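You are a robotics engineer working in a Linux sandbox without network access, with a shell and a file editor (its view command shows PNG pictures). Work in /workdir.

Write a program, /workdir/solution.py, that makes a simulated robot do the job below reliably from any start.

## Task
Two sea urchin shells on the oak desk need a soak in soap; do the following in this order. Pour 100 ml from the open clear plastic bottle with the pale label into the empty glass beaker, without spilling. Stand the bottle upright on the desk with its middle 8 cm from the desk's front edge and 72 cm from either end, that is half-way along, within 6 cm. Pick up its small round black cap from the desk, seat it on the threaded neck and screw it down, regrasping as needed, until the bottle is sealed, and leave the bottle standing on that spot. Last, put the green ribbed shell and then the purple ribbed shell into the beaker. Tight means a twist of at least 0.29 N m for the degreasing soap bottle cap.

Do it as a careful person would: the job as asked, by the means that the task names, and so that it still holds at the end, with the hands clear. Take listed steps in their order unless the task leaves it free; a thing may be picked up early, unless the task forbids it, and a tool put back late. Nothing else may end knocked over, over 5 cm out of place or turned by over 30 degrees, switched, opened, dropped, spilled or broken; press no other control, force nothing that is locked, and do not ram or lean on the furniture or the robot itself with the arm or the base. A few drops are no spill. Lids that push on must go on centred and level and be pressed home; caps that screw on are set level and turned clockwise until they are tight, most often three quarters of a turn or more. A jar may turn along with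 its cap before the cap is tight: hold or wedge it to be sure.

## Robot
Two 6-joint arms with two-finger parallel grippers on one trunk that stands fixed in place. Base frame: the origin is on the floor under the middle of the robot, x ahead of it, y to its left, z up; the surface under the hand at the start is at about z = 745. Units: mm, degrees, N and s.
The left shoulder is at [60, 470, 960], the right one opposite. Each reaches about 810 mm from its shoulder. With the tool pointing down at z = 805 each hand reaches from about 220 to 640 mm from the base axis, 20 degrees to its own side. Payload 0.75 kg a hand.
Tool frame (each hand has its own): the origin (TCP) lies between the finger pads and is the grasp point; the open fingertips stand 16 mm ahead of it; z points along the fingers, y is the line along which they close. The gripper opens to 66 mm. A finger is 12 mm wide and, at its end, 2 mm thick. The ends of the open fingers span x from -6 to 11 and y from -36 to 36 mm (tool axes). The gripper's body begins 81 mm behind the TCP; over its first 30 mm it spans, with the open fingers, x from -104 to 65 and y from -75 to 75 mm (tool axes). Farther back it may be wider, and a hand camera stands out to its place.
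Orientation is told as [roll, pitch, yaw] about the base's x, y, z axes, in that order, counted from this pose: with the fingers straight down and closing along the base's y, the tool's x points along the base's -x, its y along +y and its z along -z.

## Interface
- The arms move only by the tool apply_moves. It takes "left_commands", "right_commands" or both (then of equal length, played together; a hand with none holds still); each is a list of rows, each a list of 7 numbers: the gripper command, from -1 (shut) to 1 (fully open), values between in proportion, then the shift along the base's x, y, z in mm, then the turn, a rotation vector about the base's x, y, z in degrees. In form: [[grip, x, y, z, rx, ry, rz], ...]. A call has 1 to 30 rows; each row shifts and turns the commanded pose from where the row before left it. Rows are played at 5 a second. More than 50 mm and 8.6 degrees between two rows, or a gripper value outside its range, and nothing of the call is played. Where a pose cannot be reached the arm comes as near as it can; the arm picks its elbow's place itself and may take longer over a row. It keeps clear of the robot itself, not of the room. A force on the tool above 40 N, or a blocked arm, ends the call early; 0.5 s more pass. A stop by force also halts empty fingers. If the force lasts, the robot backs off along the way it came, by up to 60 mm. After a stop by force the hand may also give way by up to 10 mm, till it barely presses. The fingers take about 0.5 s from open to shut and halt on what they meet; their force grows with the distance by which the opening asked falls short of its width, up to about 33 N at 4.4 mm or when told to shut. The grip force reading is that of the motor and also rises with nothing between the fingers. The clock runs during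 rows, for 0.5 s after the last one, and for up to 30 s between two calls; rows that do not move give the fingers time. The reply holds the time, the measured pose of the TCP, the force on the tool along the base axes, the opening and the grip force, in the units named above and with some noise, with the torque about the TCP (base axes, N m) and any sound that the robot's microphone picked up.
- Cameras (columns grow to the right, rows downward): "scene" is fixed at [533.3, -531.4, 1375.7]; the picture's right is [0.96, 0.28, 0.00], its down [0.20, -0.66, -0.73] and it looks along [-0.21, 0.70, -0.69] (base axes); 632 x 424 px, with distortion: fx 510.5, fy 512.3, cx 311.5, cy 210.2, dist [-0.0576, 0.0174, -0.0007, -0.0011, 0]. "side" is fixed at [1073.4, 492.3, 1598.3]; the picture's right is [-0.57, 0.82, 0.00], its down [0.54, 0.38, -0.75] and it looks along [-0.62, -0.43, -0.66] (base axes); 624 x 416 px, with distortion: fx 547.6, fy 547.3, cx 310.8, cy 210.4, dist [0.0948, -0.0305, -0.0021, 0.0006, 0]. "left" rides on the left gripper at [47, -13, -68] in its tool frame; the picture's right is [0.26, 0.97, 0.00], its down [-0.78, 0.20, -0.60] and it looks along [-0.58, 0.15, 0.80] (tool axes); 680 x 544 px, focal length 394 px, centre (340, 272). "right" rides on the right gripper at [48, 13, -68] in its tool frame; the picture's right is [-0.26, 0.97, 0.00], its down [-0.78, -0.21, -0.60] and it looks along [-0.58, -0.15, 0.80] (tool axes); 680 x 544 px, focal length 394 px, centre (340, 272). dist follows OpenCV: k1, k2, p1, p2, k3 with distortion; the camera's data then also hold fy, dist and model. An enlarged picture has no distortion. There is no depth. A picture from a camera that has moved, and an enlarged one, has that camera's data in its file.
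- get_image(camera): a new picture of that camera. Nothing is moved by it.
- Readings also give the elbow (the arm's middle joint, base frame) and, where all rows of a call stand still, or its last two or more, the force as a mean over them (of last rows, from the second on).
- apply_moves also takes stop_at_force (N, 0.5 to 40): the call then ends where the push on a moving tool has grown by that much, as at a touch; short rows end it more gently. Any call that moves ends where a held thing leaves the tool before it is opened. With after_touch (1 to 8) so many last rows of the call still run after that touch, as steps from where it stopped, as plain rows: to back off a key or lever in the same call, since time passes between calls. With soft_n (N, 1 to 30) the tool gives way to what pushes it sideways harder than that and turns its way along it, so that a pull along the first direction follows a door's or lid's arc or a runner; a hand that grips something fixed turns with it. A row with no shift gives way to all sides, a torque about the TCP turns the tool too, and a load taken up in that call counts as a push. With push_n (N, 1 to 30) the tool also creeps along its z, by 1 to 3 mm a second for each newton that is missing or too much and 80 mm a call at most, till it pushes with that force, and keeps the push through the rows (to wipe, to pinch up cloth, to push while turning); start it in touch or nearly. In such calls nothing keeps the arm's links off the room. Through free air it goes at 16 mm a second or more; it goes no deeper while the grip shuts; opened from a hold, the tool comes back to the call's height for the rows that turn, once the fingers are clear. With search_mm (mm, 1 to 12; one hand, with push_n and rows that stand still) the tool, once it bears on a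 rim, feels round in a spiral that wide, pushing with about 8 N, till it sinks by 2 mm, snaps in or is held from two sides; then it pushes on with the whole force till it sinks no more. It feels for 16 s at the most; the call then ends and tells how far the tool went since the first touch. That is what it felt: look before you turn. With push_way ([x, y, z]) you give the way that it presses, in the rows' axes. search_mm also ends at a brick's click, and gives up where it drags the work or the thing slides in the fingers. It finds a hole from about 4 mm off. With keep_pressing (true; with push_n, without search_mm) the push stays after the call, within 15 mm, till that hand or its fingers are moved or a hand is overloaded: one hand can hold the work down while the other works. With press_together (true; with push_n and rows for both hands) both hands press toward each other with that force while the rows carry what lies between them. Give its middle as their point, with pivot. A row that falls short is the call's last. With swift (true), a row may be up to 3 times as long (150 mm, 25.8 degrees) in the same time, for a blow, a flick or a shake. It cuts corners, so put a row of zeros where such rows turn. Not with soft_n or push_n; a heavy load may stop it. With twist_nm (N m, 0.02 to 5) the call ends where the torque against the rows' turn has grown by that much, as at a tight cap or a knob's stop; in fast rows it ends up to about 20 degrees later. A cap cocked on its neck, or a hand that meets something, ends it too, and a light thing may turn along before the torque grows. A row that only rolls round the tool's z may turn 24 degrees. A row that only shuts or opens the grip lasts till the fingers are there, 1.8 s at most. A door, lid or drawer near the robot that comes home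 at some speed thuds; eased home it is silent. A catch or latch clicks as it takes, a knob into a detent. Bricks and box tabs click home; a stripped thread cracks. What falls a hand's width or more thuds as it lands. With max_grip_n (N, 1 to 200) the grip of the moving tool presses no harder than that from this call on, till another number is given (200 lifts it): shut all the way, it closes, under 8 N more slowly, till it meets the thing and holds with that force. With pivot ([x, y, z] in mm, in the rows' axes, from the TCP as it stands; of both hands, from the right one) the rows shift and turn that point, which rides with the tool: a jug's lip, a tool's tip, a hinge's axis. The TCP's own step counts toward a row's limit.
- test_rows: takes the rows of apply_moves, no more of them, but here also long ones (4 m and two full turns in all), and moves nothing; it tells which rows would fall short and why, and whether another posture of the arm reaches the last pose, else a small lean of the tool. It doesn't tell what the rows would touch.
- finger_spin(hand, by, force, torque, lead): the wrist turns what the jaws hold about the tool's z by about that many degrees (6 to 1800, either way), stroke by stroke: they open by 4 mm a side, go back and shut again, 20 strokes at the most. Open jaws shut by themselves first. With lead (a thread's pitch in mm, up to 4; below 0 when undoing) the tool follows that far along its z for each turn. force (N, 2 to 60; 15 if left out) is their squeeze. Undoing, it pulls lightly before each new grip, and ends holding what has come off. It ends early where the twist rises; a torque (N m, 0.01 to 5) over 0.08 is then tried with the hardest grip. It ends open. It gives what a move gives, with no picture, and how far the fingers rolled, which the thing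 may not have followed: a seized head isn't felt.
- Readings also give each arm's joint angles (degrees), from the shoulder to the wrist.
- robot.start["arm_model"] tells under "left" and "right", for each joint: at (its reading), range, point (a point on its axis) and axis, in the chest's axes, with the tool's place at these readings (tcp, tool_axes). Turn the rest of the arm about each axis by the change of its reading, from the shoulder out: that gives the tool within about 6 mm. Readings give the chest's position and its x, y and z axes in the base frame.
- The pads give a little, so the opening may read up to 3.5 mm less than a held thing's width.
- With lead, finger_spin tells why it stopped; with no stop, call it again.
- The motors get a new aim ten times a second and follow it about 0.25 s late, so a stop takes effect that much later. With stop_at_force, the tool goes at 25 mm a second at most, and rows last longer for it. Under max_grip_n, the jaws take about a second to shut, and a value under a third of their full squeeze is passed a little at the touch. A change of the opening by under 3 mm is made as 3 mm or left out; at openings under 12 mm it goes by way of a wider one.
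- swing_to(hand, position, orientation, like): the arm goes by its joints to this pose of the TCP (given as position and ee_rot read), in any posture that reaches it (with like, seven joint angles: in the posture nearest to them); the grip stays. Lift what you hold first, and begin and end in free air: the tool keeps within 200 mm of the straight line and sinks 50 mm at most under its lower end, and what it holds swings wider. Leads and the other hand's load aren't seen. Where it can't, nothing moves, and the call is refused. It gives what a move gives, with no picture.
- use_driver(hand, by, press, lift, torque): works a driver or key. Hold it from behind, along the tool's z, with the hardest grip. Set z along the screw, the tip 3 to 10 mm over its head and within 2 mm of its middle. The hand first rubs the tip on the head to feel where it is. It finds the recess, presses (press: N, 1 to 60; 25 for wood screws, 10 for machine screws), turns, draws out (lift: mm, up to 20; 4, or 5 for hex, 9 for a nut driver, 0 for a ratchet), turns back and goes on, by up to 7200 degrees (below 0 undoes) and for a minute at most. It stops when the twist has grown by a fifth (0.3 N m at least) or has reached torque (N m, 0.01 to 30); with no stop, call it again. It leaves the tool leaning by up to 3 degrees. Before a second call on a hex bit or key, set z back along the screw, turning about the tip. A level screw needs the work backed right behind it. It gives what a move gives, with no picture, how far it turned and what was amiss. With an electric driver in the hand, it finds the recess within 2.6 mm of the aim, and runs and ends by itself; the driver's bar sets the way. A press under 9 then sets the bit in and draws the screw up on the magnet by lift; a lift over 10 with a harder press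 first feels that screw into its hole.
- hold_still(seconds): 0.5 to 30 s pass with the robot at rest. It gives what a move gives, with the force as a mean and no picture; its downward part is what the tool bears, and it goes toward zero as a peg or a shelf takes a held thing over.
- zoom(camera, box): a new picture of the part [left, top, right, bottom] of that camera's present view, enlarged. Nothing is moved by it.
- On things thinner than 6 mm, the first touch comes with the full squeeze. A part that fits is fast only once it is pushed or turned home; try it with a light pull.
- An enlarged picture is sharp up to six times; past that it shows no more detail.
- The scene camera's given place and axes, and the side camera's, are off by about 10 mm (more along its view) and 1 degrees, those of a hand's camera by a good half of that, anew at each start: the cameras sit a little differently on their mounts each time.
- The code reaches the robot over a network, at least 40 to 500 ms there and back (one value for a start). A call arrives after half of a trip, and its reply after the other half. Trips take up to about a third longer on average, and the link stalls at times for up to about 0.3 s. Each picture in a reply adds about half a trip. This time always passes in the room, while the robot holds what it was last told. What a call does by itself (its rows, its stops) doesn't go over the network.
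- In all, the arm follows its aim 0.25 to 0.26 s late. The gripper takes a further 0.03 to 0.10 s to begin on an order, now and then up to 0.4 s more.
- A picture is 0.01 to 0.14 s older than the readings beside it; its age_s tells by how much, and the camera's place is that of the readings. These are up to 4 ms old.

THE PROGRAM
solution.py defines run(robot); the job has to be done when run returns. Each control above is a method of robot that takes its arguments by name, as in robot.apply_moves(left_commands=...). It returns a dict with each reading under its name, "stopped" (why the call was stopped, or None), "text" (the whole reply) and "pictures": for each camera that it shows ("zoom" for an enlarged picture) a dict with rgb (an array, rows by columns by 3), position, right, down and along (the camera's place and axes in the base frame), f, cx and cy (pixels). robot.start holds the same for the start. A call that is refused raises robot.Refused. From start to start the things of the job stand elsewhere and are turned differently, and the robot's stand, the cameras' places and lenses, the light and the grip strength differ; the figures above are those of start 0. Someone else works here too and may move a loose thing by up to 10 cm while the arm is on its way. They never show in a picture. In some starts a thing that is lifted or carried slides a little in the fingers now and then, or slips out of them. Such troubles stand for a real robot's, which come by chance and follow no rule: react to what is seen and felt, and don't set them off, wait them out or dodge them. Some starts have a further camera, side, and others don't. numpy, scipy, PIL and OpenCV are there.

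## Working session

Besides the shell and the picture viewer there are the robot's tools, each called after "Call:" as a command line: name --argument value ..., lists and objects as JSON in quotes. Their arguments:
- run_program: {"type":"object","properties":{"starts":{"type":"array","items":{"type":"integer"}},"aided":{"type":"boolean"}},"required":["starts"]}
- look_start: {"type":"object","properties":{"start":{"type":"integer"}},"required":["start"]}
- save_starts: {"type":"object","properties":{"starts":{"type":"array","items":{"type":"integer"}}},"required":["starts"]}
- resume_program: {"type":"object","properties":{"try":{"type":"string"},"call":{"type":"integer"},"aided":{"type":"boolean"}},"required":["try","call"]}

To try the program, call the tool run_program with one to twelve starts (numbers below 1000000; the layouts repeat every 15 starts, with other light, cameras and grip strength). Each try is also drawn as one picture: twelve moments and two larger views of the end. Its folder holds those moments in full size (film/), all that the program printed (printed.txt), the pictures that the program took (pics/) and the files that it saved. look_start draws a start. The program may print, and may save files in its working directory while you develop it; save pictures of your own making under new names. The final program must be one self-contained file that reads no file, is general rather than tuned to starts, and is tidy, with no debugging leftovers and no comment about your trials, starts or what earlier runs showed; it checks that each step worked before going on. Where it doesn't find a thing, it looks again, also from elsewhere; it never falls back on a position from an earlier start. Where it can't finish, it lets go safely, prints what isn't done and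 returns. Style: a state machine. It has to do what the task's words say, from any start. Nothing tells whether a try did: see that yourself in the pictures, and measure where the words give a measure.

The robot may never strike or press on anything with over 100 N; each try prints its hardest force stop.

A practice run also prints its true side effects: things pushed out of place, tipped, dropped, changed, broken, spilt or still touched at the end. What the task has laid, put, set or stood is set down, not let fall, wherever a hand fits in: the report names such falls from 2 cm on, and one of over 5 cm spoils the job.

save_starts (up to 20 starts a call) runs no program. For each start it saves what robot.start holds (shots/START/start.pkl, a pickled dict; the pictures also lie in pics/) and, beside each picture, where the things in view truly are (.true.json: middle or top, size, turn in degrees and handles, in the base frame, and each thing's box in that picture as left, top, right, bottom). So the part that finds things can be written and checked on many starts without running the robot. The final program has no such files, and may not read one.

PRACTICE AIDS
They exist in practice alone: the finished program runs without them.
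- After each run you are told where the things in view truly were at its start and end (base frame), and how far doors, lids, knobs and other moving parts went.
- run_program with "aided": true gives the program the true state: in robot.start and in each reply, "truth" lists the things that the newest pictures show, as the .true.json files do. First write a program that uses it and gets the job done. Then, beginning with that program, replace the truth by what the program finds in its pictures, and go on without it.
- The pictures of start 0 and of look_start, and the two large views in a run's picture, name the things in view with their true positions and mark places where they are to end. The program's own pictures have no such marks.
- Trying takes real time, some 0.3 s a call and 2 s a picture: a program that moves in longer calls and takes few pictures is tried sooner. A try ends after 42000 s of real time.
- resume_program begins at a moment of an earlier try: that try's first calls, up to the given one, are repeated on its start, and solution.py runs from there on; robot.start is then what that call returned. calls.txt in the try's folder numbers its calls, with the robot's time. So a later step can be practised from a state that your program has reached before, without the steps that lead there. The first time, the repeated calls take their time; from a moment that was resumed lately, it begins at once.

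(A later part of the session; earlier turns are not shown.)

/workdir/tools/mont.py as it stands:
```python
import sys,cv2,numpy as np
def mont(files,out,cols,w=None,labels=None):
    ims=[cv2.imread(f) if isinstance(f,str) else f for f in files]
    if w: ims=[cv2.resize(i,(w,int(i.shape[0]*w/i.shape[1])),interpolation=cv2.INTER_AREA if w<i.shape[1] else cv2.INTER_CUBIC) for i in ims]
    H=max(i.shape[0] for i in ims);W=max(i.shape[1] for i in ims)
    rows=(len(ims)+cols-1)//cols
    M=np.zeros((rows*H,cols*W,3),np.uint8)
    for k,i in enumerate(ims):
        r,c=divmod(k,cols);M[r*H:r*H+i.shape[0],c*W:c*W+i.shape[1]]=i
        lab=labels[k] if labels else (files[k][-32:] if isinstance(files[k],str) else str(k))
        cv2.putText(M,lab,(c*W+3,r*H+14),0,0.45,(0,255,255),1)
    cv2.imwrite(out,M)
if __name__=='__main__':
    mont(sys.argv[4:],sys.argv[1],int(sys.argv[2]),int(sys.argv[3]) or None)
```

```bash
cd /workdir && ls runs/024_start57/pics/*.png | sed 's/.*\///' | tr '\n' ' ' | cut -c1-1500; echo; grep -n "SOUND\|STOP" runs/024_start57/out.txt; grep -v "^spot" runs/024_start68/out.txt | cut -c1-170
```

```text
000_left.png 000_right.png 000_scene.png 000_side.png 007_left.png 009_left.png 012_left.png 014_left.png 017_left.png 019_left.png 022_left.png 024_left.png 027_left.png 030_left.png 034_right.png 036_right.png 039_right.png 041_right.png 044_right.png 046_right.png 049_right.png 051_right.png 054_right.png 057_right.png 061_left.png 067_right.png 070_right.png 079_right.png 082_right.png 089_right.png 099_right.png 102_left.png 103_zoom.png 105_left.png 106_zoom.png 112_left.png 113_zoom.png 118_left.png 143_right.png 146_right.png 148_right.png 154_right.png 160_right.png 171_right.png 187_right.png 191_right.png 195_right.png 198_left.png 202_right.png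 205_left.png 209_right.png 212_left.png 215_right.png 219_left.png 222_right.png 227_right.png 231_right.png 234_left.png 238_right.png 242_right.png 246_right.png 248_right.png 250_right.png 254_right.png 258_right.png 261_right.png 264_right.png 268_left.png 271_right.png 274_left.png 277_right.png 281_left.png 284_right.png 288_right.png 292_right.png 295_left.png 298_right.png 303_right.png 306_right.png 308_right.png 310_right.png 314_right.png 318_right.png 321_right.png 324_left.png 327_right.png 331_left.png 334_right.png 337_left.png 340_right.png 344_left.png 347_right.png 351_right.png 355_right.png 359_left.png 362_right.png 366_right.png 369_right.png 371_right.png 373_right.png 378_right.png 381_right.png 384_right.png 387_left.png 391_right.png 394_left.png 397_right.png 400_left.png 403_right.png 407_left.pn

## survey call 1 t 1
edge [0.83 0.56] 45.09230549666623
desk 750.0 [381.1  164.81 746.8 ] True
## take_bottle call 49 t 116
confirm bottle 1 [-0.7  -0.67  0.72] 0.69 1.0
confirm bottle 2 [-1.2  0.   0.2] 0.64 2.0
confirm bottle 1 [-0.03 -0.15 -0.16] 0.69 1.0
squeeze bottle 54.5 25.7
in hand less planned [0.7  0.   0.41]
## aim_bottle call 73 t 158
watcher sees bottle None
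watcher sees [0.85 1.15 0.  ]
SETBACK in aim_bottle: the bottle has slid in the fingers
touched at 10.0 [ 1.21 -0.02 14.12] [-0.6 -0.6 10.1]
## take_bottle call 105 t 216
confirm bottle 1 [-0.49 -1.08 -0.63] 0.54 1.0
confirm bottle 2 [ 0.1 -0.4 -0.6] 0.55 2.0
confirm bottle 1 [-0.44 -0.61  0.27] 0.60 1.0
squeeze bottle 55.3 25.3
in hand less planned [ 0.05 -0.    0.27]
## aim_bottle call 134 t 266
watcher sees bottle None
watcher sees [0.7 1.  0. ]
SETBACK in aim_bottle: the bottle has slid in the fingers
touched at 10.0 [ 1.46 -1.01 16.32] [ 1.5 -2.1  9.3]
## take_bottle call 168 t 329
confirm bottle 1 [-0.17 -0.7  -0.61] 0.61 1.0
confirm bottle 2 [ 0.  -0.5 -0.6] 0.57 2.0
confirm bottle 1 [-0.34 -0.47  0.15] 0.60 1.0
squeeze bottle 54.5 26.0
in hand less planned [ 1.73 -0.   -0.71]
## aim_bottle call 199 t 384
watcher sees bottle [-9.45  1.5   0.  ]
watcher sees [0.3 0.7 0. ]
SETBACK in aim_bottle: the bottle has slid in the fingers
touched at -18.0 [  2.93  -0.74 -12.03] [-5.9  5.8 11. ]
## take_bottle call 228 t 441
confirm bottle 1 [-0.49 -1.12 -0.72] 0.54 1.0
confirm bottle 2 [ 0.1 -0.4 -0.8] 0.54 2.0
confirm bottle 1 [-0.33 -0.45  0.23] 0.62 1.0
squeeze bottle 54.7 25.8
in hand less planned [ 1.08  0.   -0.13]
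## aim_bottle call 258 t 491
watcher sees bottle [1.35 3.   0.  ]
watcher sees [0.  0.6 0. ]
confirm beaker 1 [0. 0. 0.] 0.72 1.0
## pour call 281 t 534
first gush 91.0 [0, 0, 0, 0, 0, 0, 0, 0, 0, 0, 0, 0, 0, 0, 0, 45, 58, 60, 60]
tip 91.0 7.5 93.7 3 [90, 99, 97, 97]
end read 98.31000000000009
## stand_bottle call 333 t 584
touched at -6.0 [ 2.7  -1.54 -0.96] [-7.2  8.1 14. ]
## steady_bottle call 348 t 619
cap way 9.404795402009306 right 82.81931523536774 [-0.14  0.   -0.99] 1.0 [ -53.46 -143.46]
confirm bottle 1 [-0.24  0.17 -0.21] 0.53 1.0
confirm bottle 2 [ 0.   0.1 -0.2] 0.59 2.0
confirm bottle 1 [ 0.04  0.17 -0.37] 0.52 1.0
squeeze bottle 54.6 25.7
holder less capper [ 1.05 -0.95 -0.2 ] [ 0.64  0.54 -0.23]
## take_cap call 372 t 663
confirm cap 1 [-0.23 -0.14 -0.13] 0.38 1.0
confirm cap 1 [-0.2  -0.12  0.  ] 0.38 1.0
confirm cap 1 [-0.07  0.14 -0.12] 0.32 1.0
squeeze cap 32.3 12.9
in hand less planned [ 0.6  -0.   -0.33]
## seat_cap call 387 t 689
cap in hand [-1.24  0.14  0.15] 0
cap in hand [-0.3  -0.01  0.28] -2
cap in hand [ 0.37 -0.18  0.25] 0
neck [ 0.02 -1.89 -2.36] 0.65
over t 700 [ 0.41  1.77 11.12] az -53 w 32.3 None 
cap in hand [-0.1   0.17 -0.42] 2
neck [ 0.19 -0.17  0.49] 0.71
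over t 711 [-0.1  0.7  4.4] az -54 w 32.3 None 
cap in hand [ 0.05 -0.11 -0.8 ] 0
neck [ 0.25 -0.14  1.2 ] 0.72
over t 717 [-0.5  -0.09  3.35] az -53 w 32.3 None 
first t 720 [ 0.71  0.28 -8.04] az -53 w 32.3 None 
seated t 722 [ 1.82 -0.77 -8.92] az -53 w 32.3 None 
cap down [ 1.47 -0.42 -9.12] -2 wall 3.46 3.41
## screw_cap call 413 t 724
squeeze cap 32.1 26.3
15:-0.01 30:-0.03 45:0.07 60:0.03 75:0.04 90:0.14
turned t 743 [  1.36   0.48 -10.34] az -143 w 32.1 None 
squeeze cap 32.5 26.1
105:0.03 120:0.01 135:-0.01 150:0.03 165:0.13 180:0.10
turned t 760 [  0.58  -0.36 -10.82] az -143 w 32.5 None 
squeeze cap 32.1 25.9
195:0.04 210:-0.00 225:0.03 240:0.05 255:0.34 260:0.54 265:0.66
turned t 783 [  0.26   0.21 -11.94] az -136 w 32.1 None 
## free_bottle call 455 t 786
## take_shell call 469 t 817
shell way green shell left 16.272482457186523 [-0.62  0.   -0.79] None
confirm green shell 1 [-0.03 -0.25  0.16] 0.18 1.0
confirm green shell 2 [-0.2   0.02  0.2 ] 0.22 2.0
confirm green shell 1 [-0.03 -0.27  0.21] 0.15 1.0
squeeze green shell 38.5 5.9
in hand less planned [ 1.89 -0.    0.87]
## drop_shell call 492 t 862
STOP stopped in row 14 (left hand): the held thing left the tool; [-18.79  34.13  68.82  -2.01  74.77  -2.17] [-21.3   38.95  66.57 -13.8   66.3    8.5 ]
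SETBACK in drop_shell: the green shell has slipped out of the fingers
## check_shell call 503 t 884
afloat green shell 0.0
afloat green shell 0.0
## take_shell call 524 t 950
shell way green shell left 0.0 [ 0.  0. -1.] None
confirm green shell 1 [3.54 2.73 2.83] 0.16 1.0
confirm green shell 2 [ 3.98  2.9  -0.02] 0.16 2.0
confirm green shell 1 [ 0.85 -0.86  0.55] 0.12 1.0
SETBACK in take_shell: the green shell is no longer where it was
## take_shell call 549 t 997
shell way green shell left 0.0 [ 0.  0. -1.] None
confirm green shell 1 [ 1.21 -0.23  0.88] 0.15 1.0
confirm green shell 2 [-0.2  -1.    1.05] 0.15 2.0
confirm green shell 1 [1.8  1.06 1.42] 0.12 1.0
squeeze green shell 36.5 6.9
in hand less planned [-0.18 -0.   -0.47]
## drop_shell call 574 t 1045
in hand green shell [-0.48  0.85  0.  ] 0.18 0.6
confirm beaker 1 [ 2.3 -0.8  0. ] 0.31 0.8
confirm beaker 1 [ 1.4 -1.1  0. ] 0.34 0.7
## check_shell call 588 t 1066
afloat green shell 0.5625
## take_shell call 591 t 1069
shell way purple shell left 1.897867009840076 [-0.14  0.   -0.99] None
confirm purple shell 1 [ 0.16 -0.36  0.32] 0.45 1.0
confirm purple shell 1 [ 0.35 -0.48  0.  ] 0.43 1.0
confirm purple shell 1 [ 0.09 -0.51  0.34] 0.34 1.0
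squeeze purple shell 40.5 5.1
in hand less planned [-0.11  0.   -0.58]
## drop_shell call 616 t 1108
STOP stopped in row 7 (left hand): the held thing left the tool;  [-18.63  36.73  68.15  -1.88  74.63  -2.18] [-30.45  43.18  61.08  -1.78  72.79  -2.3 ]
SETBACK in drop_shell: the purple shell has slipped out of the fingers
## check_shell call 624 t 1124
afloat purple shell 0.0
afloat purple shell 0.0
## take_shell call 637 t 1164
shell way purple shell left 1.4933333333333332 [-0.14  0.   -0.99] None
confirm purple shell 1 [-0.95 -3.45  1.22] 0.15 1.0
SETBACK in take_shell: the purple shell is no longer where it was
## take_shell call 657 t 1211
shell way purple shell left 1.4934675845537946 [-0.14  0.   -0.99] None
confirm purple shell 1 [-0.04 -1.4   0.77] 0.15 1.0
SETBACK in take_shell: the purple shell is no longer where it was
## take_shell call 675 t 1253
shell way purple shell left 1.4933333333333332 [-0.14  0.   -0.99] None
confirm purple shell 1 [-2.22 -3.36  0.16] 0.17 1.0
SETBACK in take_shell: the purple shell is no longer where it was
## take_shell call 697 t 1303
shell way purple shell left 1.4961261700453519 [-0.14  0.   -0.99] None
confirm purple shell 1 [-2.56 -3.61  0.04] 0.16 1.0
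SETBACK in take_shell: the purple shell is no longer where it was
## take_shell call 719 t 1353
shell way purple shell left 1.501358471107863 [-0.14  0.   -0.99] None
confirm purple shell 1 [-1.04 -3.75  1.35] 0.15 1.0
SETBACK in take_shell: the purple shell is no longer where it was
END
```

```bash
cd /workdir && P=runs/024_start57/pics; python tools/mont.py view/m.png 4 400 $P/082_right.png $P/089_right.png $P/099_right.png $P/102_left.png $P/103_zoom.png $P/106_zoom.png $P/113_zoom.png $P/118_left.png $P/160_right.png $P/171_right.png $P/187_right.png $P/191_right.png; ls runs/024_start68/pics/*.png | sed 's/.*\///;s/.png//' | tr '\n' ' ' | cut -c250-3000
```

```text
_left 076_left 082_left 090_left 096_left 098_right 099_zoom 102_right 103_zoom 108_right 109_zoom 112_right 113_zoom 133_left 139_left 148_left 154_left 160_left 166_left 168_right 169_zoom 171_right 172_zoom 177_right 178_zoom 180_right 181_zoom 203_left 209_left 217_left 225_left 232_left 236_left 238_right 239_zoom 242_right 243_zoom 245_right 246_zoom 268_left 274_left 281_left 288_left 295_left 299_left 302_right 303_zoom 305_right 306_zoom 314_left 315_right 316_zoom 320_right 322_zoom 324_zoom 326_zoom 328_zoom 330_zoom 332_zoom 334_zoom 336_zoom 338_zoom 340_zoom 342_zoom 344_zoom 346_zoom 348_zoom 350_zoom 352_zoom 354_zoom 356_zoom 358_zoom 361_zoom 363_zoom 365_zoom 367_zoom 370_zoom 371_left 392_left 397_right 402_right 409_right 419_left 421_left 426_left 432_left 438_left 440_left 448_left 453_left 454_left 457_left 501_left 519_left 521_left 524_left 532_left 535_left 554_left 557_right 561_left 565_left 569_left 572_left 576_left 579_left 582_left 586_left 591_left 598_left 602_left 604_left 608_left 610_left 612_left 617_left 629_left 635_left 643_left 646_left 649_left 652_left 660_left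 680_left 683_right 686_left 689_left 693_left 695_left 698_left 701_left 703_left 710_left 714_left 717_left 719_left 721_left 729_left 733_left 736_left 739_left 744_left 751_left 755_left 758_left 762_left 767_left 774_left 778_left 781_left 784_left 788_left 
```

View /workdir/view/m.png

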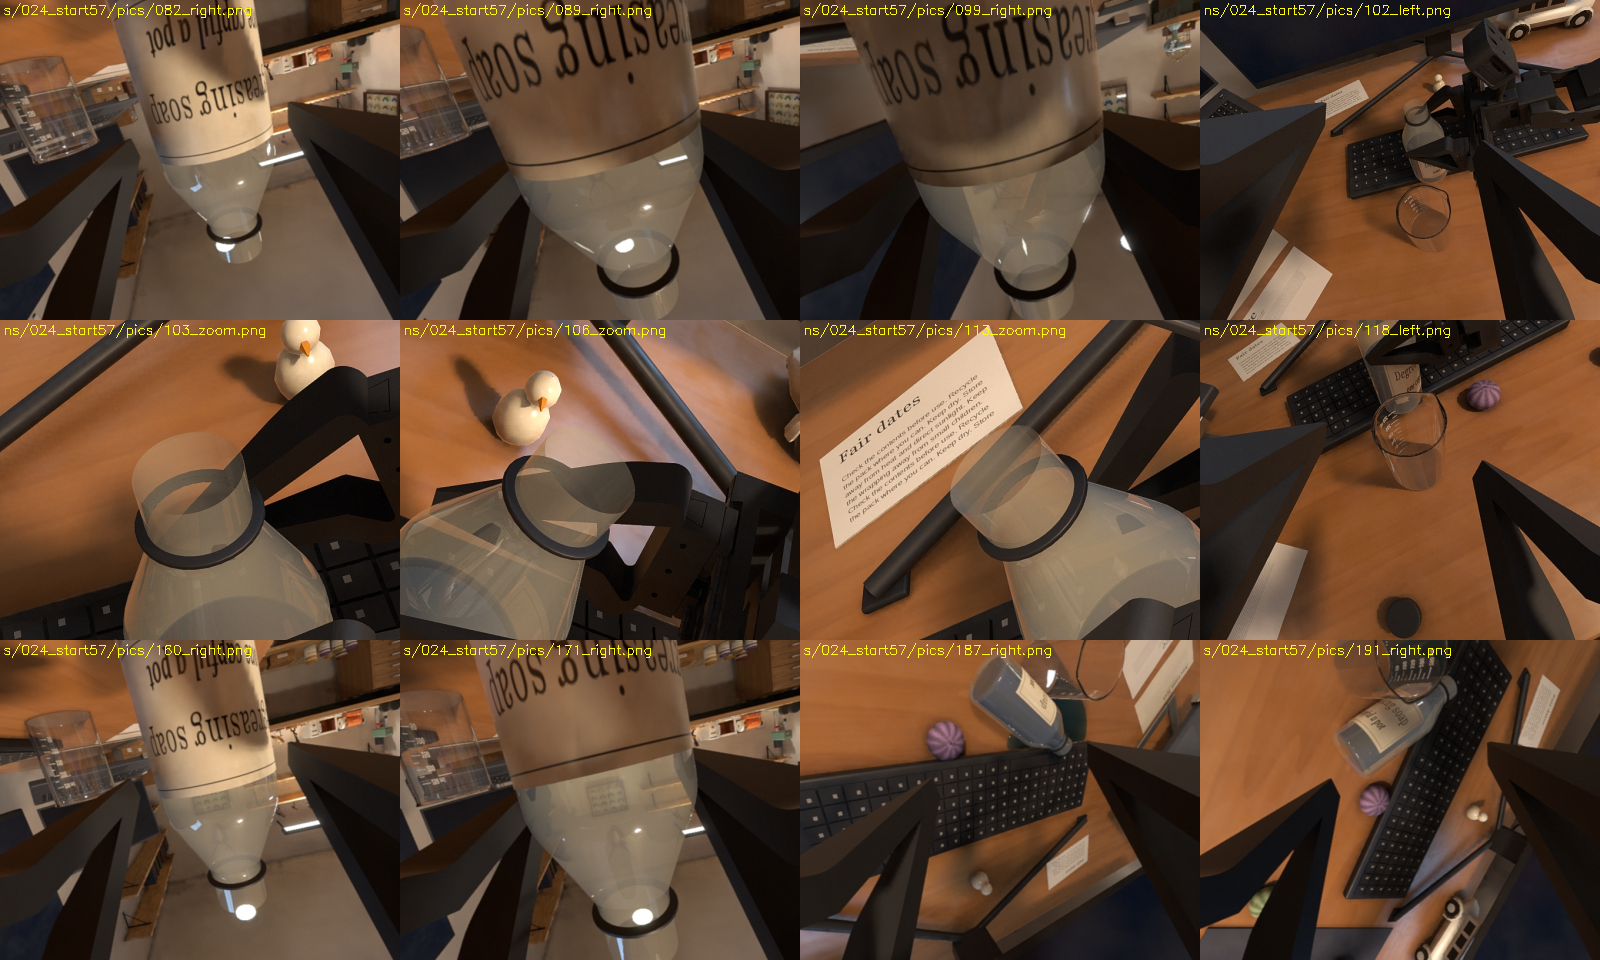

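```bash
cd /workdir && P=runs/024_start68/pics; python tools/mont.py view/m.png 4 400 $P/090_left.png $P/096_left.png $P/098_right.png $P/099_zoom.png $P/160_left.png $P/166_left.png $P/168_right.png $P/169_zoom.png $P/232_left.png $P/236_left.png $P/238_right.png $P/239_zoom.png $P/295_left.png $P/299_left.png $P/302_right.png $P/303_zoom.png
```

```text
(no output)
```

View /workdir/view/m.png

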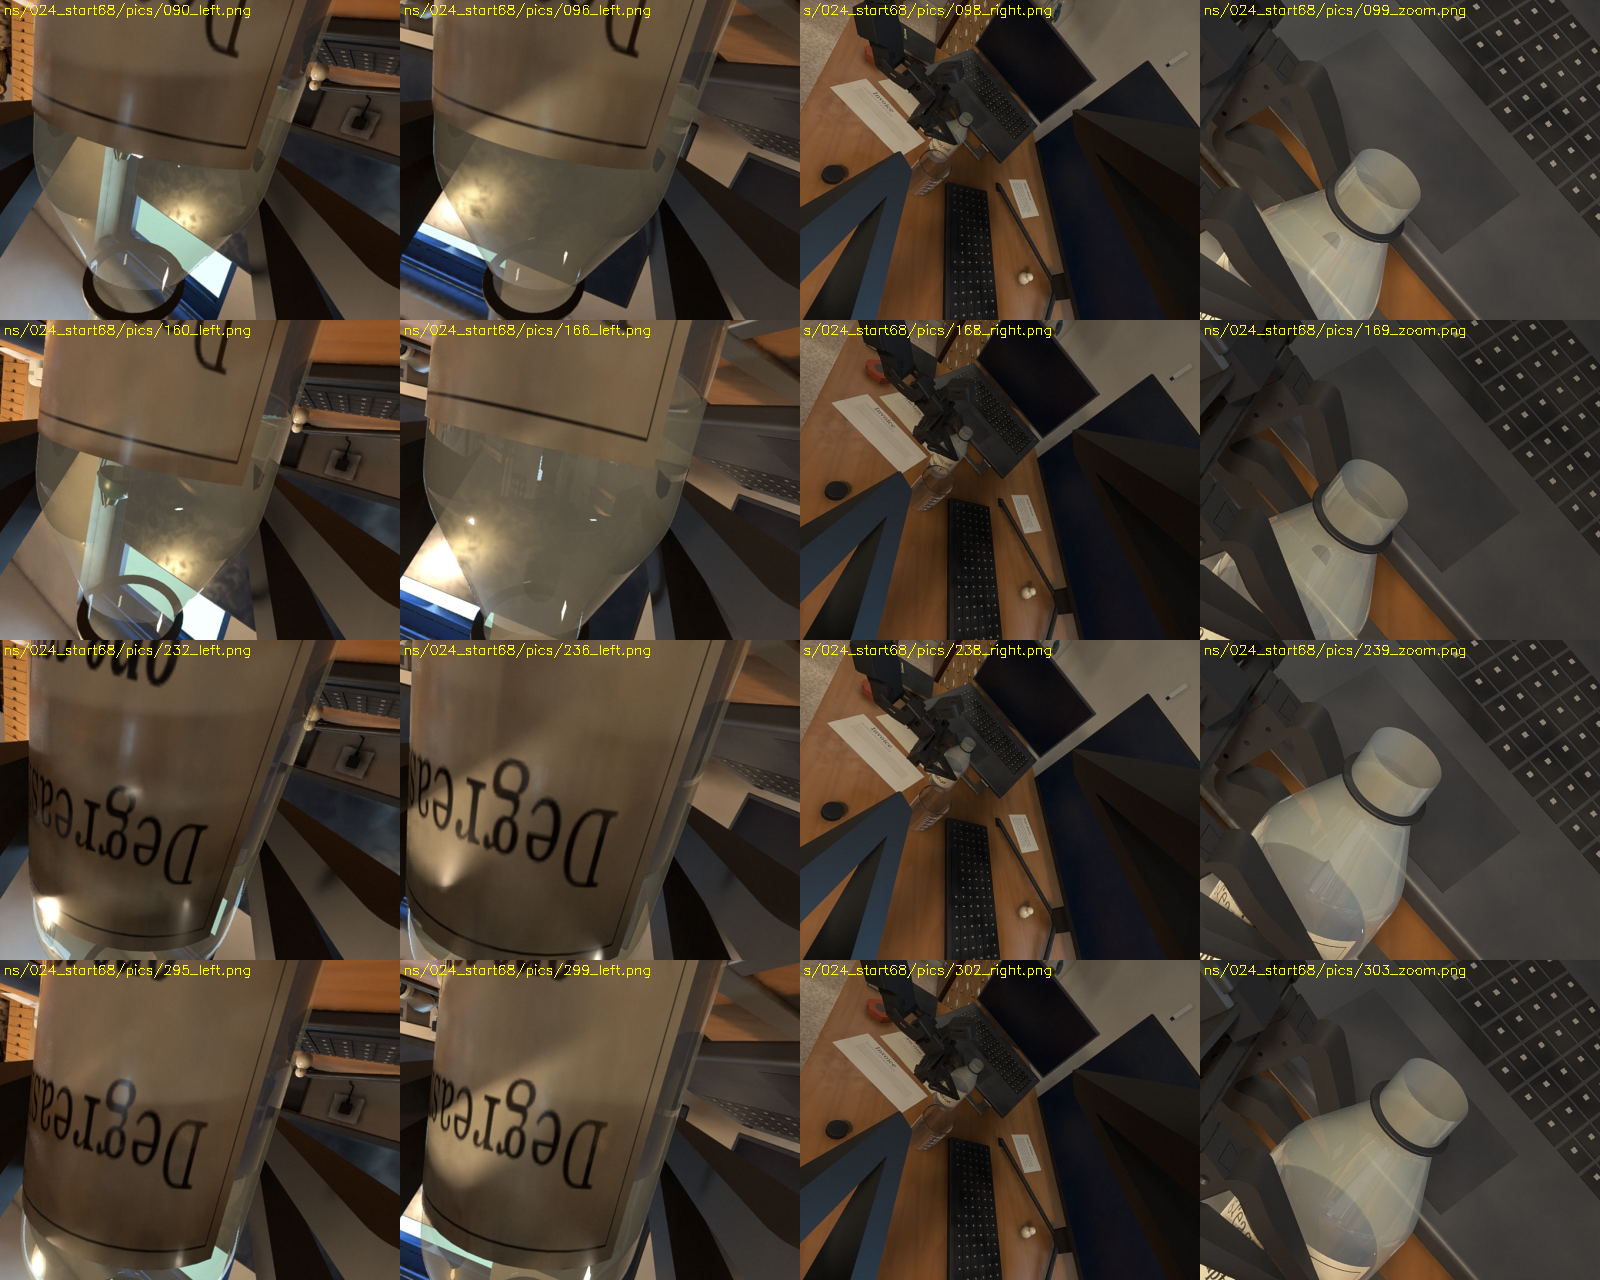

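```bash
cd /workdir && P=runs/024_start68/pics; python tools/mont.py view/m.png 4 400 $P/582_left.png $P/586_left.png $P/591_left.png $P/617_left.png $P/652_left.png $P/660_left.png $P/698_left.png $P/701_left.png $P/703_left.png $P/710_left.png $P/721_left.png $P/729_left.png; cat src/p50_sight.py
```

```text
# ---------------------------------------------------------------------------
# Finding things
# ---------------------------------------------------------------------------

# Cross-sections of a finger of the open gripper: z, x from and to, y from and to.
FINGER = [(16, -2, 8, 33, 35), (0, -9, 11, 33, 42), (-30, -21, 17, 36, 54),
          (-50, -28, 26, 38, 60), (-66, -21, 19, 38, 60)]


def unhidden(view):
    """Mask of the pixels that the hand's own fingers do not hide."""
    mask = np.ones(view.rgb.shape[:2], np.uint8)
    place, axes = view.arm.kin.forward(view.motor + view.arm.zero)
    corners = np.array([(x, y + view.width / 2.0 - 33.0, z + 1.0) for z, x0, x1, y0, y1 in FINGER
                        for x in (x0 - 1, x1 + 1) for y in (y0 - 1, y1 + 1)])
    for side in (1, -1):
        local = (place + (corners * [1, side, 1]) @ axes.T - view.origin) @ view.axes
        pixels = local[:, :2] / np.maximum(local[:, 2:], 5.0) * view.focal + view.centre
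        cv2.fillConvexPoly(mask, cv2.convexHull(pixels.astype(np.int32)), 0)
    return mask > 0


def tones(view):
    """Log brightness, log red/green and log blue/green; NaN behind the fingers."""
    if view.tones is None:
        logs = np.log(cv2.GaussianBlur(view.rgb.astype(np.float32), (0, 0), 0.7) + 8.0)
        red, green, blue = np.moveaxis(logs, -1, 0)
        view.tones = np.dstack([0.4 * red + 0.45 * green + 0.15 * blue, red - green, blue - green])
        view.tones[~unhidden(view)] = np.nan
    return view.tones


def sampled(image, pixels):
    """The image at these pixels (an array of rows of them); NaN outside it."""
    return cv2.remap(image, pixels.astype(np.float32), None, cv2.INTER_LINEAR,
                     borderValue=(np.nan,) * 4)


def circle(radius, count, axis=UP):
    first = unit(np.cross(axis, heading(30.0) if abs(axis[2]) > 0.7 else UP))
    spokes = heading(np.arange(count) * 360.0 / count)
    return radius * spokes @ np.array([first, np.cross(axis, first), axis])


def revolved(profile, axis):
    """Points on a round surface; the profile lists radius and height along the axis."""
    return np.vstack([circle(radius, 90, axis) + height * axis for radius, height in profile])


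def darkness(tone):
    return -tone[..., 0]


def dimness(tone):
    """Lack of red light; differences among dark tones count for little."""
    return -2.5 * np.log(np.exp(tone[..., 0] + 0.5 * tone[..., 1]) + 150.0)


def blackness(tone):
    return 0.7 * (tone[..., 2] - tone[..., 1] - tone[..., 0])


def greenness(tone):
    return -2.0 * (0.55 * tone[..., 1] + 0.45 * tone[..., 2])


def purpleness(tone):
    return np.minimum(-greenness(tone), 2.0 * tone[..., 1:].min(axis=-1) + 0.2).clip(-0.1)


class Ring:
    """A thin dark ring, by which a clear thing is found."""

    all_round = 0.3                 # the extra weight of its faintest quarter
    spans = (4.0, 1.2, 0.4)         # how far each round of the fit searches

    def __init__(self, height, radius, gap, shade, fits):
        self.height, self.radius, self.shade = height, radius, shade
        self.least_fit, self.sure_fit = fits    # under sure_fit, one picture is not enough
        self.radii = (radius - gap, radius, radius + gap)

    @staticmethod
    def contrast(inner, on, outer):
        return np.tanh((on - np.maximum(inner, outer)).clip(-0.03) / 0.3)

    def probes(self, view, centre, axis, span):
        return [circle(radius, 48, axis) for radius in self.radii]


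class Lump:
    """A solid round thing that stands out by its shade."""

    all_round = 2.0
    spans = (10.0, 3.5, 1.2, 0.4)

    def __init__(self, height, profile, shade, fits):
        self.height, self.profile, self.shade = height, profile, shade
        self.least_fit, self.sure_fit = fits
        self.radius = max(radius for radius, _ in profile)
        self.radii = (0.0, 0.65 * self.radius, self.radius + 10.0)

    @staticmethod
    def contrast(inner, on, outer):
        return np.tanh((np.minimum(inner, on) - outer).clip(-0.1) / 0.6)

    def probes(self, view, centre, axis, span):
        """Points just inside and just outside the outline that this view has of it."""
        surface = revolved(self.profile, axis)
        outward = circle(1.0, 48, unit(centre - view.origin))
        outline = surface[(unit(centre + surface - view.origin) @ outward.T).argmax(axis=0)]
        gap = max(0.4 * span, np.linalg.norm(centre - view.origin) / view.focal[0])
        return [outline - 2.0 * gap * outward, outline - gap * outward, outline + gap * outward]


class Outline:
    """A round thing of convex parts. From near by it is measured by its edges, whichever
    side of them is the darker."""

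    def __init__(self, *profiles):
        self.profiles, self.shade = profiles, np.asarray

    @staticmethod
    def contrast(one_side, other_side):
        return np.tanh(np.linalg.norm(one_side - other_side, axis=-1) / 0.4)

    def edges(self, view, centre, axis):
        """For each part, evenly spaced points on the outline that this view has of it."""
        for profile in self.profiles:
            surface = revolved(profile, axis)
            pixels = view.project(centre + surface).astype(np.float32)
            hull = cv2.convexHull(pixels, returnPoints=False).ravel()
            hull = np.r_[hull, hull[0]]
            along = np.r_[0.0, np.cumsum(np.linalg.norm(np.diff(pixels[hull], axis=0), axis=1))]
            yield resampled(surface[hull], along, np.arange(64) / 64.0 * along[-1])

    def probes(self, view, centre, axis, span):
        edges = np.array(list(self.edges(view, centre, axis)))
        across = unit(np.cross(np.gradient(edges, axis=1), centre + edges - view.origin))
        gap = max(0.18 * span, np.linalg.norm(centre - view.origin) / view.focal[0])
        return [np.vstack(edges + side * gap * across) for side in (-1.0, 1.0)]

    def fit(self, view, centre, axis, reach):
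        """Its place, looked for within reach of centre, and how well it fits there. Its
        size in the picture tells its distance."""
        sight = unit(centre - view.origin)
        across = circle(1.0, 4, sight)[:2]
        centre = refine(self, [view], centre, axis, across, (reach, 0.4 * reach))[0]
        free = np.vstack([across, 4.0 * sight])
        return refine(self, [view], centre, axis, free, (1.5, 0.7, 0.3))[:2]

    def hide(self, view, centre, axis):
        """Leaves what it covers out of further fits in this view."""
        for edge in self.edges(view, centre, axis):
            corners = view.project(centre + 1.05 * edge).round().astype(np.int32)
            cv2.fillConvexPoly(tones(view), corners, (np.nan,) * 3)


def scan(shape, views, low, high, z, step=1.25):
    """The few places, in a level rectangle at height z, where the views show the shape
    best, each with its score."""
    pad = int(shape.radii[-1] / step) + 2
    xs, ys = (np.arange(a - pad * step, b + pad * step, step) for a, b in zip(low, high))
    places = np.dstack([*np.meshgrid(xs, ys, indexing="ij"), np.full((len(xs), len(ys)), z)])
    shifts = [np.round(circle(r / step, 16)[:, :2]).astype(int) + pad for r in shape.radii]
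    rows, cols = len(xs) - 2 * pad, len(ys) - 2 * pad
    total, seen = np.zeros((2, 16, rows, cols), np.float32)
    for view in views:
        laid = sampled(shape.shade(tones(view)), view.project(places))
        laid[level_distance(places, view.origin) > 1.7 * (view.origin[2] - z)] = np.nan
        for k, spoke in enumerate(zip(*shifts)):
            score = shape.contrast(*(laid[i:i + rows, j:j + cols] for i, j in spoke))
            known = ~np.isnan(score)
            np.add(total[k], score, out=total[k], where=known)
            seen[k] += known
    spokes = np.sort(total / (seen + 1.0), axis=0)
    score = spokes.mean(axis=0) + shape.all_round * spokes[:4].mean(axis=0)
    peaks = (score == ndimage.maximum_filter(score, 25)) & (score > 0.65 * score.max())
    found = zip(places[pad:-pad, pad:-pad][peaks], score[peaks])
    return sorted(found, key=lambda peak: -peak[1])[:3]


def refine(shape, views, centre, axis=UP, free=LEVEL, spans=None):
    """Shifts the shape along the free directions until it fits the views best. Gives its
    place, how well it fits (up to 1), and how many whole outlines of it were in sight."""
    steps = np.column_stack(grid(*[np.linspace(-1.0, 1.0, 9)] * len(free))) @ free
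    for span in spans or shape.spans:
        trials = centre + span * steps
        scores = np.hstack([shape.contrast(*(
            shape.shade(sampled(tones(view), view.project(trials[:, None] + probe)))
            for probe in shape.probes(view, centre, axis, span))) for view in views])
        seen = np.sum(~np.isnan(scores), axis=1)
        fit = np.nansum(scores, axis=1) / (seen + 4.0)
        centre = trials[fit.argmax()]
    return centre, fit.max(), seen[fit.argmax()] / 48.0


def shell_profile(radius, height):
    lift = np.radians(np.arange(-60.0, 91.0, 15.0))
    return list(zip(radius * np.cos(lift), height / 2.0 * np.sin(lift)))


CAP_PROFILE = [(17.0, -8.0), (17.0, 8.0)]
CAPPED_BOTTLE = Lump(153.0, CAP_PROFILE, blackness, (0.2, 0.3))
SHAPES = {"purple shell": Lump(12.0, shell_profile(21.0, 25.0), purpleness, (0.2, 0.25)),
          "green shell": Lump(11.5, shell_profile(20.0, 24.0), greenness, (0.12, 0.16)),
          "cap": Lump(8.0, CAP_PROFILE, blackness, (0.27, 0.35)),
          "bottle": Ring(142.0, 15.3, 2.6, darkness, (0.2, 0.4)),
          "beaker": Ring(94.3, 34.8, 2.8, dimness, (0.1, 0.25))}


def warmth_at(view, places):
    """How much like oak these places look; NaN where the robot's plate hides them."""
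    warmth = cv2.GaussianBlur(tones(view)[..., 1] - tones(view)[..., 2], (0, 0), 1.0)
    laid = sampled(warmth, view.project(places))
    drop = view.origin[2] - places[..., 2]
    over = view.origin + (places - view.origin) * ((view.origin[2] - PLATE[1, 2]) / drop)[..., None]
    hidden = ((np.minimum(over[..., 0], places[..., 0]) < PLATE[1, 0] + 15.0)
              & (np.abs(over[..., 1]) < PLATE[1, 1] + 15.0))
    laid[hidden | (level_distance(places, view.origin) > 3.0 * drop)] = np.nan
    return laid


def seen_mean(values):
    """Mean over the views that show a value; near 0 where few do."""
    return np.nansum(values, axis=0) / (np.sum(~np.isnan(values), axis=0) + 0.5)


def front_edge(views, things, z):
    """The strongest straight border of oak in front of the things: a point on it, and
    the direction into the desk."""
    xs, ys = np.arange(0.0, 1100.0, 5.0), np.arange(-800.0, 900.0, 5.0)
    places = np.dstack([*np.meshgrid(xs, ys, indexing="ij"), np.full((len(xs), len(ys)), z)])
    slopes = seen_mean([np.tanh(np.array(np.gradient(warmth_at(v, places))) / 0.08) for v in views])
    steep = np.hypot(*slopes) > 0.1
    lines = []
    for inward in heading(np.arange(-75.0, 75.0, 0.5)):
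        nearest = things[np.argmin(things @ inward)]
        bins = np.round((nearest - places[steep]) @ inward / 5.0).astype(int)
        votes = np.bincount(bins.clip(0, 70), slopes[:, steep].T @ inward[:2], 71)
        best = 1 + votes[1:-1].argmax()
        lines.append((votes[best], nearest - (5.0 * best - 4.0) * inward, inward))
    _, point, inward = max(lines, key=lambda line: line[0])
    return np.r_[point[:2], z], inward


def edge_middle(views, point, inward):
    """The middle of the desk's front edge, and whether an end of it was clearly seen.
    The given point of the edge has oak on both sides of it."""
    along = np.arange(-1600.0, 1600.0, 5.0)
    stations = point + along[:, None] * np.cross(UP, inward)
    places = stations + np.array([10.0, 18.0, 26.0])[:, None, None] * inward
    warmth = np.array([warmth_at(view, places).mean(axis=0) for view in views])
    for arm in {view.arm for view in views}:
        own = np.array([view.arm is arm for view in views])
        warmth[own] -= np.nanmedian(warmth[own][:, np.abs(along) < 400.0])
    oak = seen_mean(np.clip(2.0 + warmth / 0.14, -1.0, 1.0))
    rise = np.tanh((np.roll(warmth, -2, axis=1) - np.roll(warmth, 2, axis=1)) / 0.25)
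    half = int(DESK_LENGTH / 10.0)
    ends = np.array([np.roll(seen_mean(rise), half), -np.roll(seen_mean(rise), -half)])
    fit = np.convolve(oak, np.ones(2 * half + 1), "same") + 30.0 * ends.sum(axis=0)
    best = fit.argmax()
    rival = fit[np.abs(along - along[best]) > 30.0].max()
    log("edge", ends[:, best], fit[best] - rival)
    return stations[best], ends[:, best].max() > 0.55 and fit[best] > rival + 10.0
```

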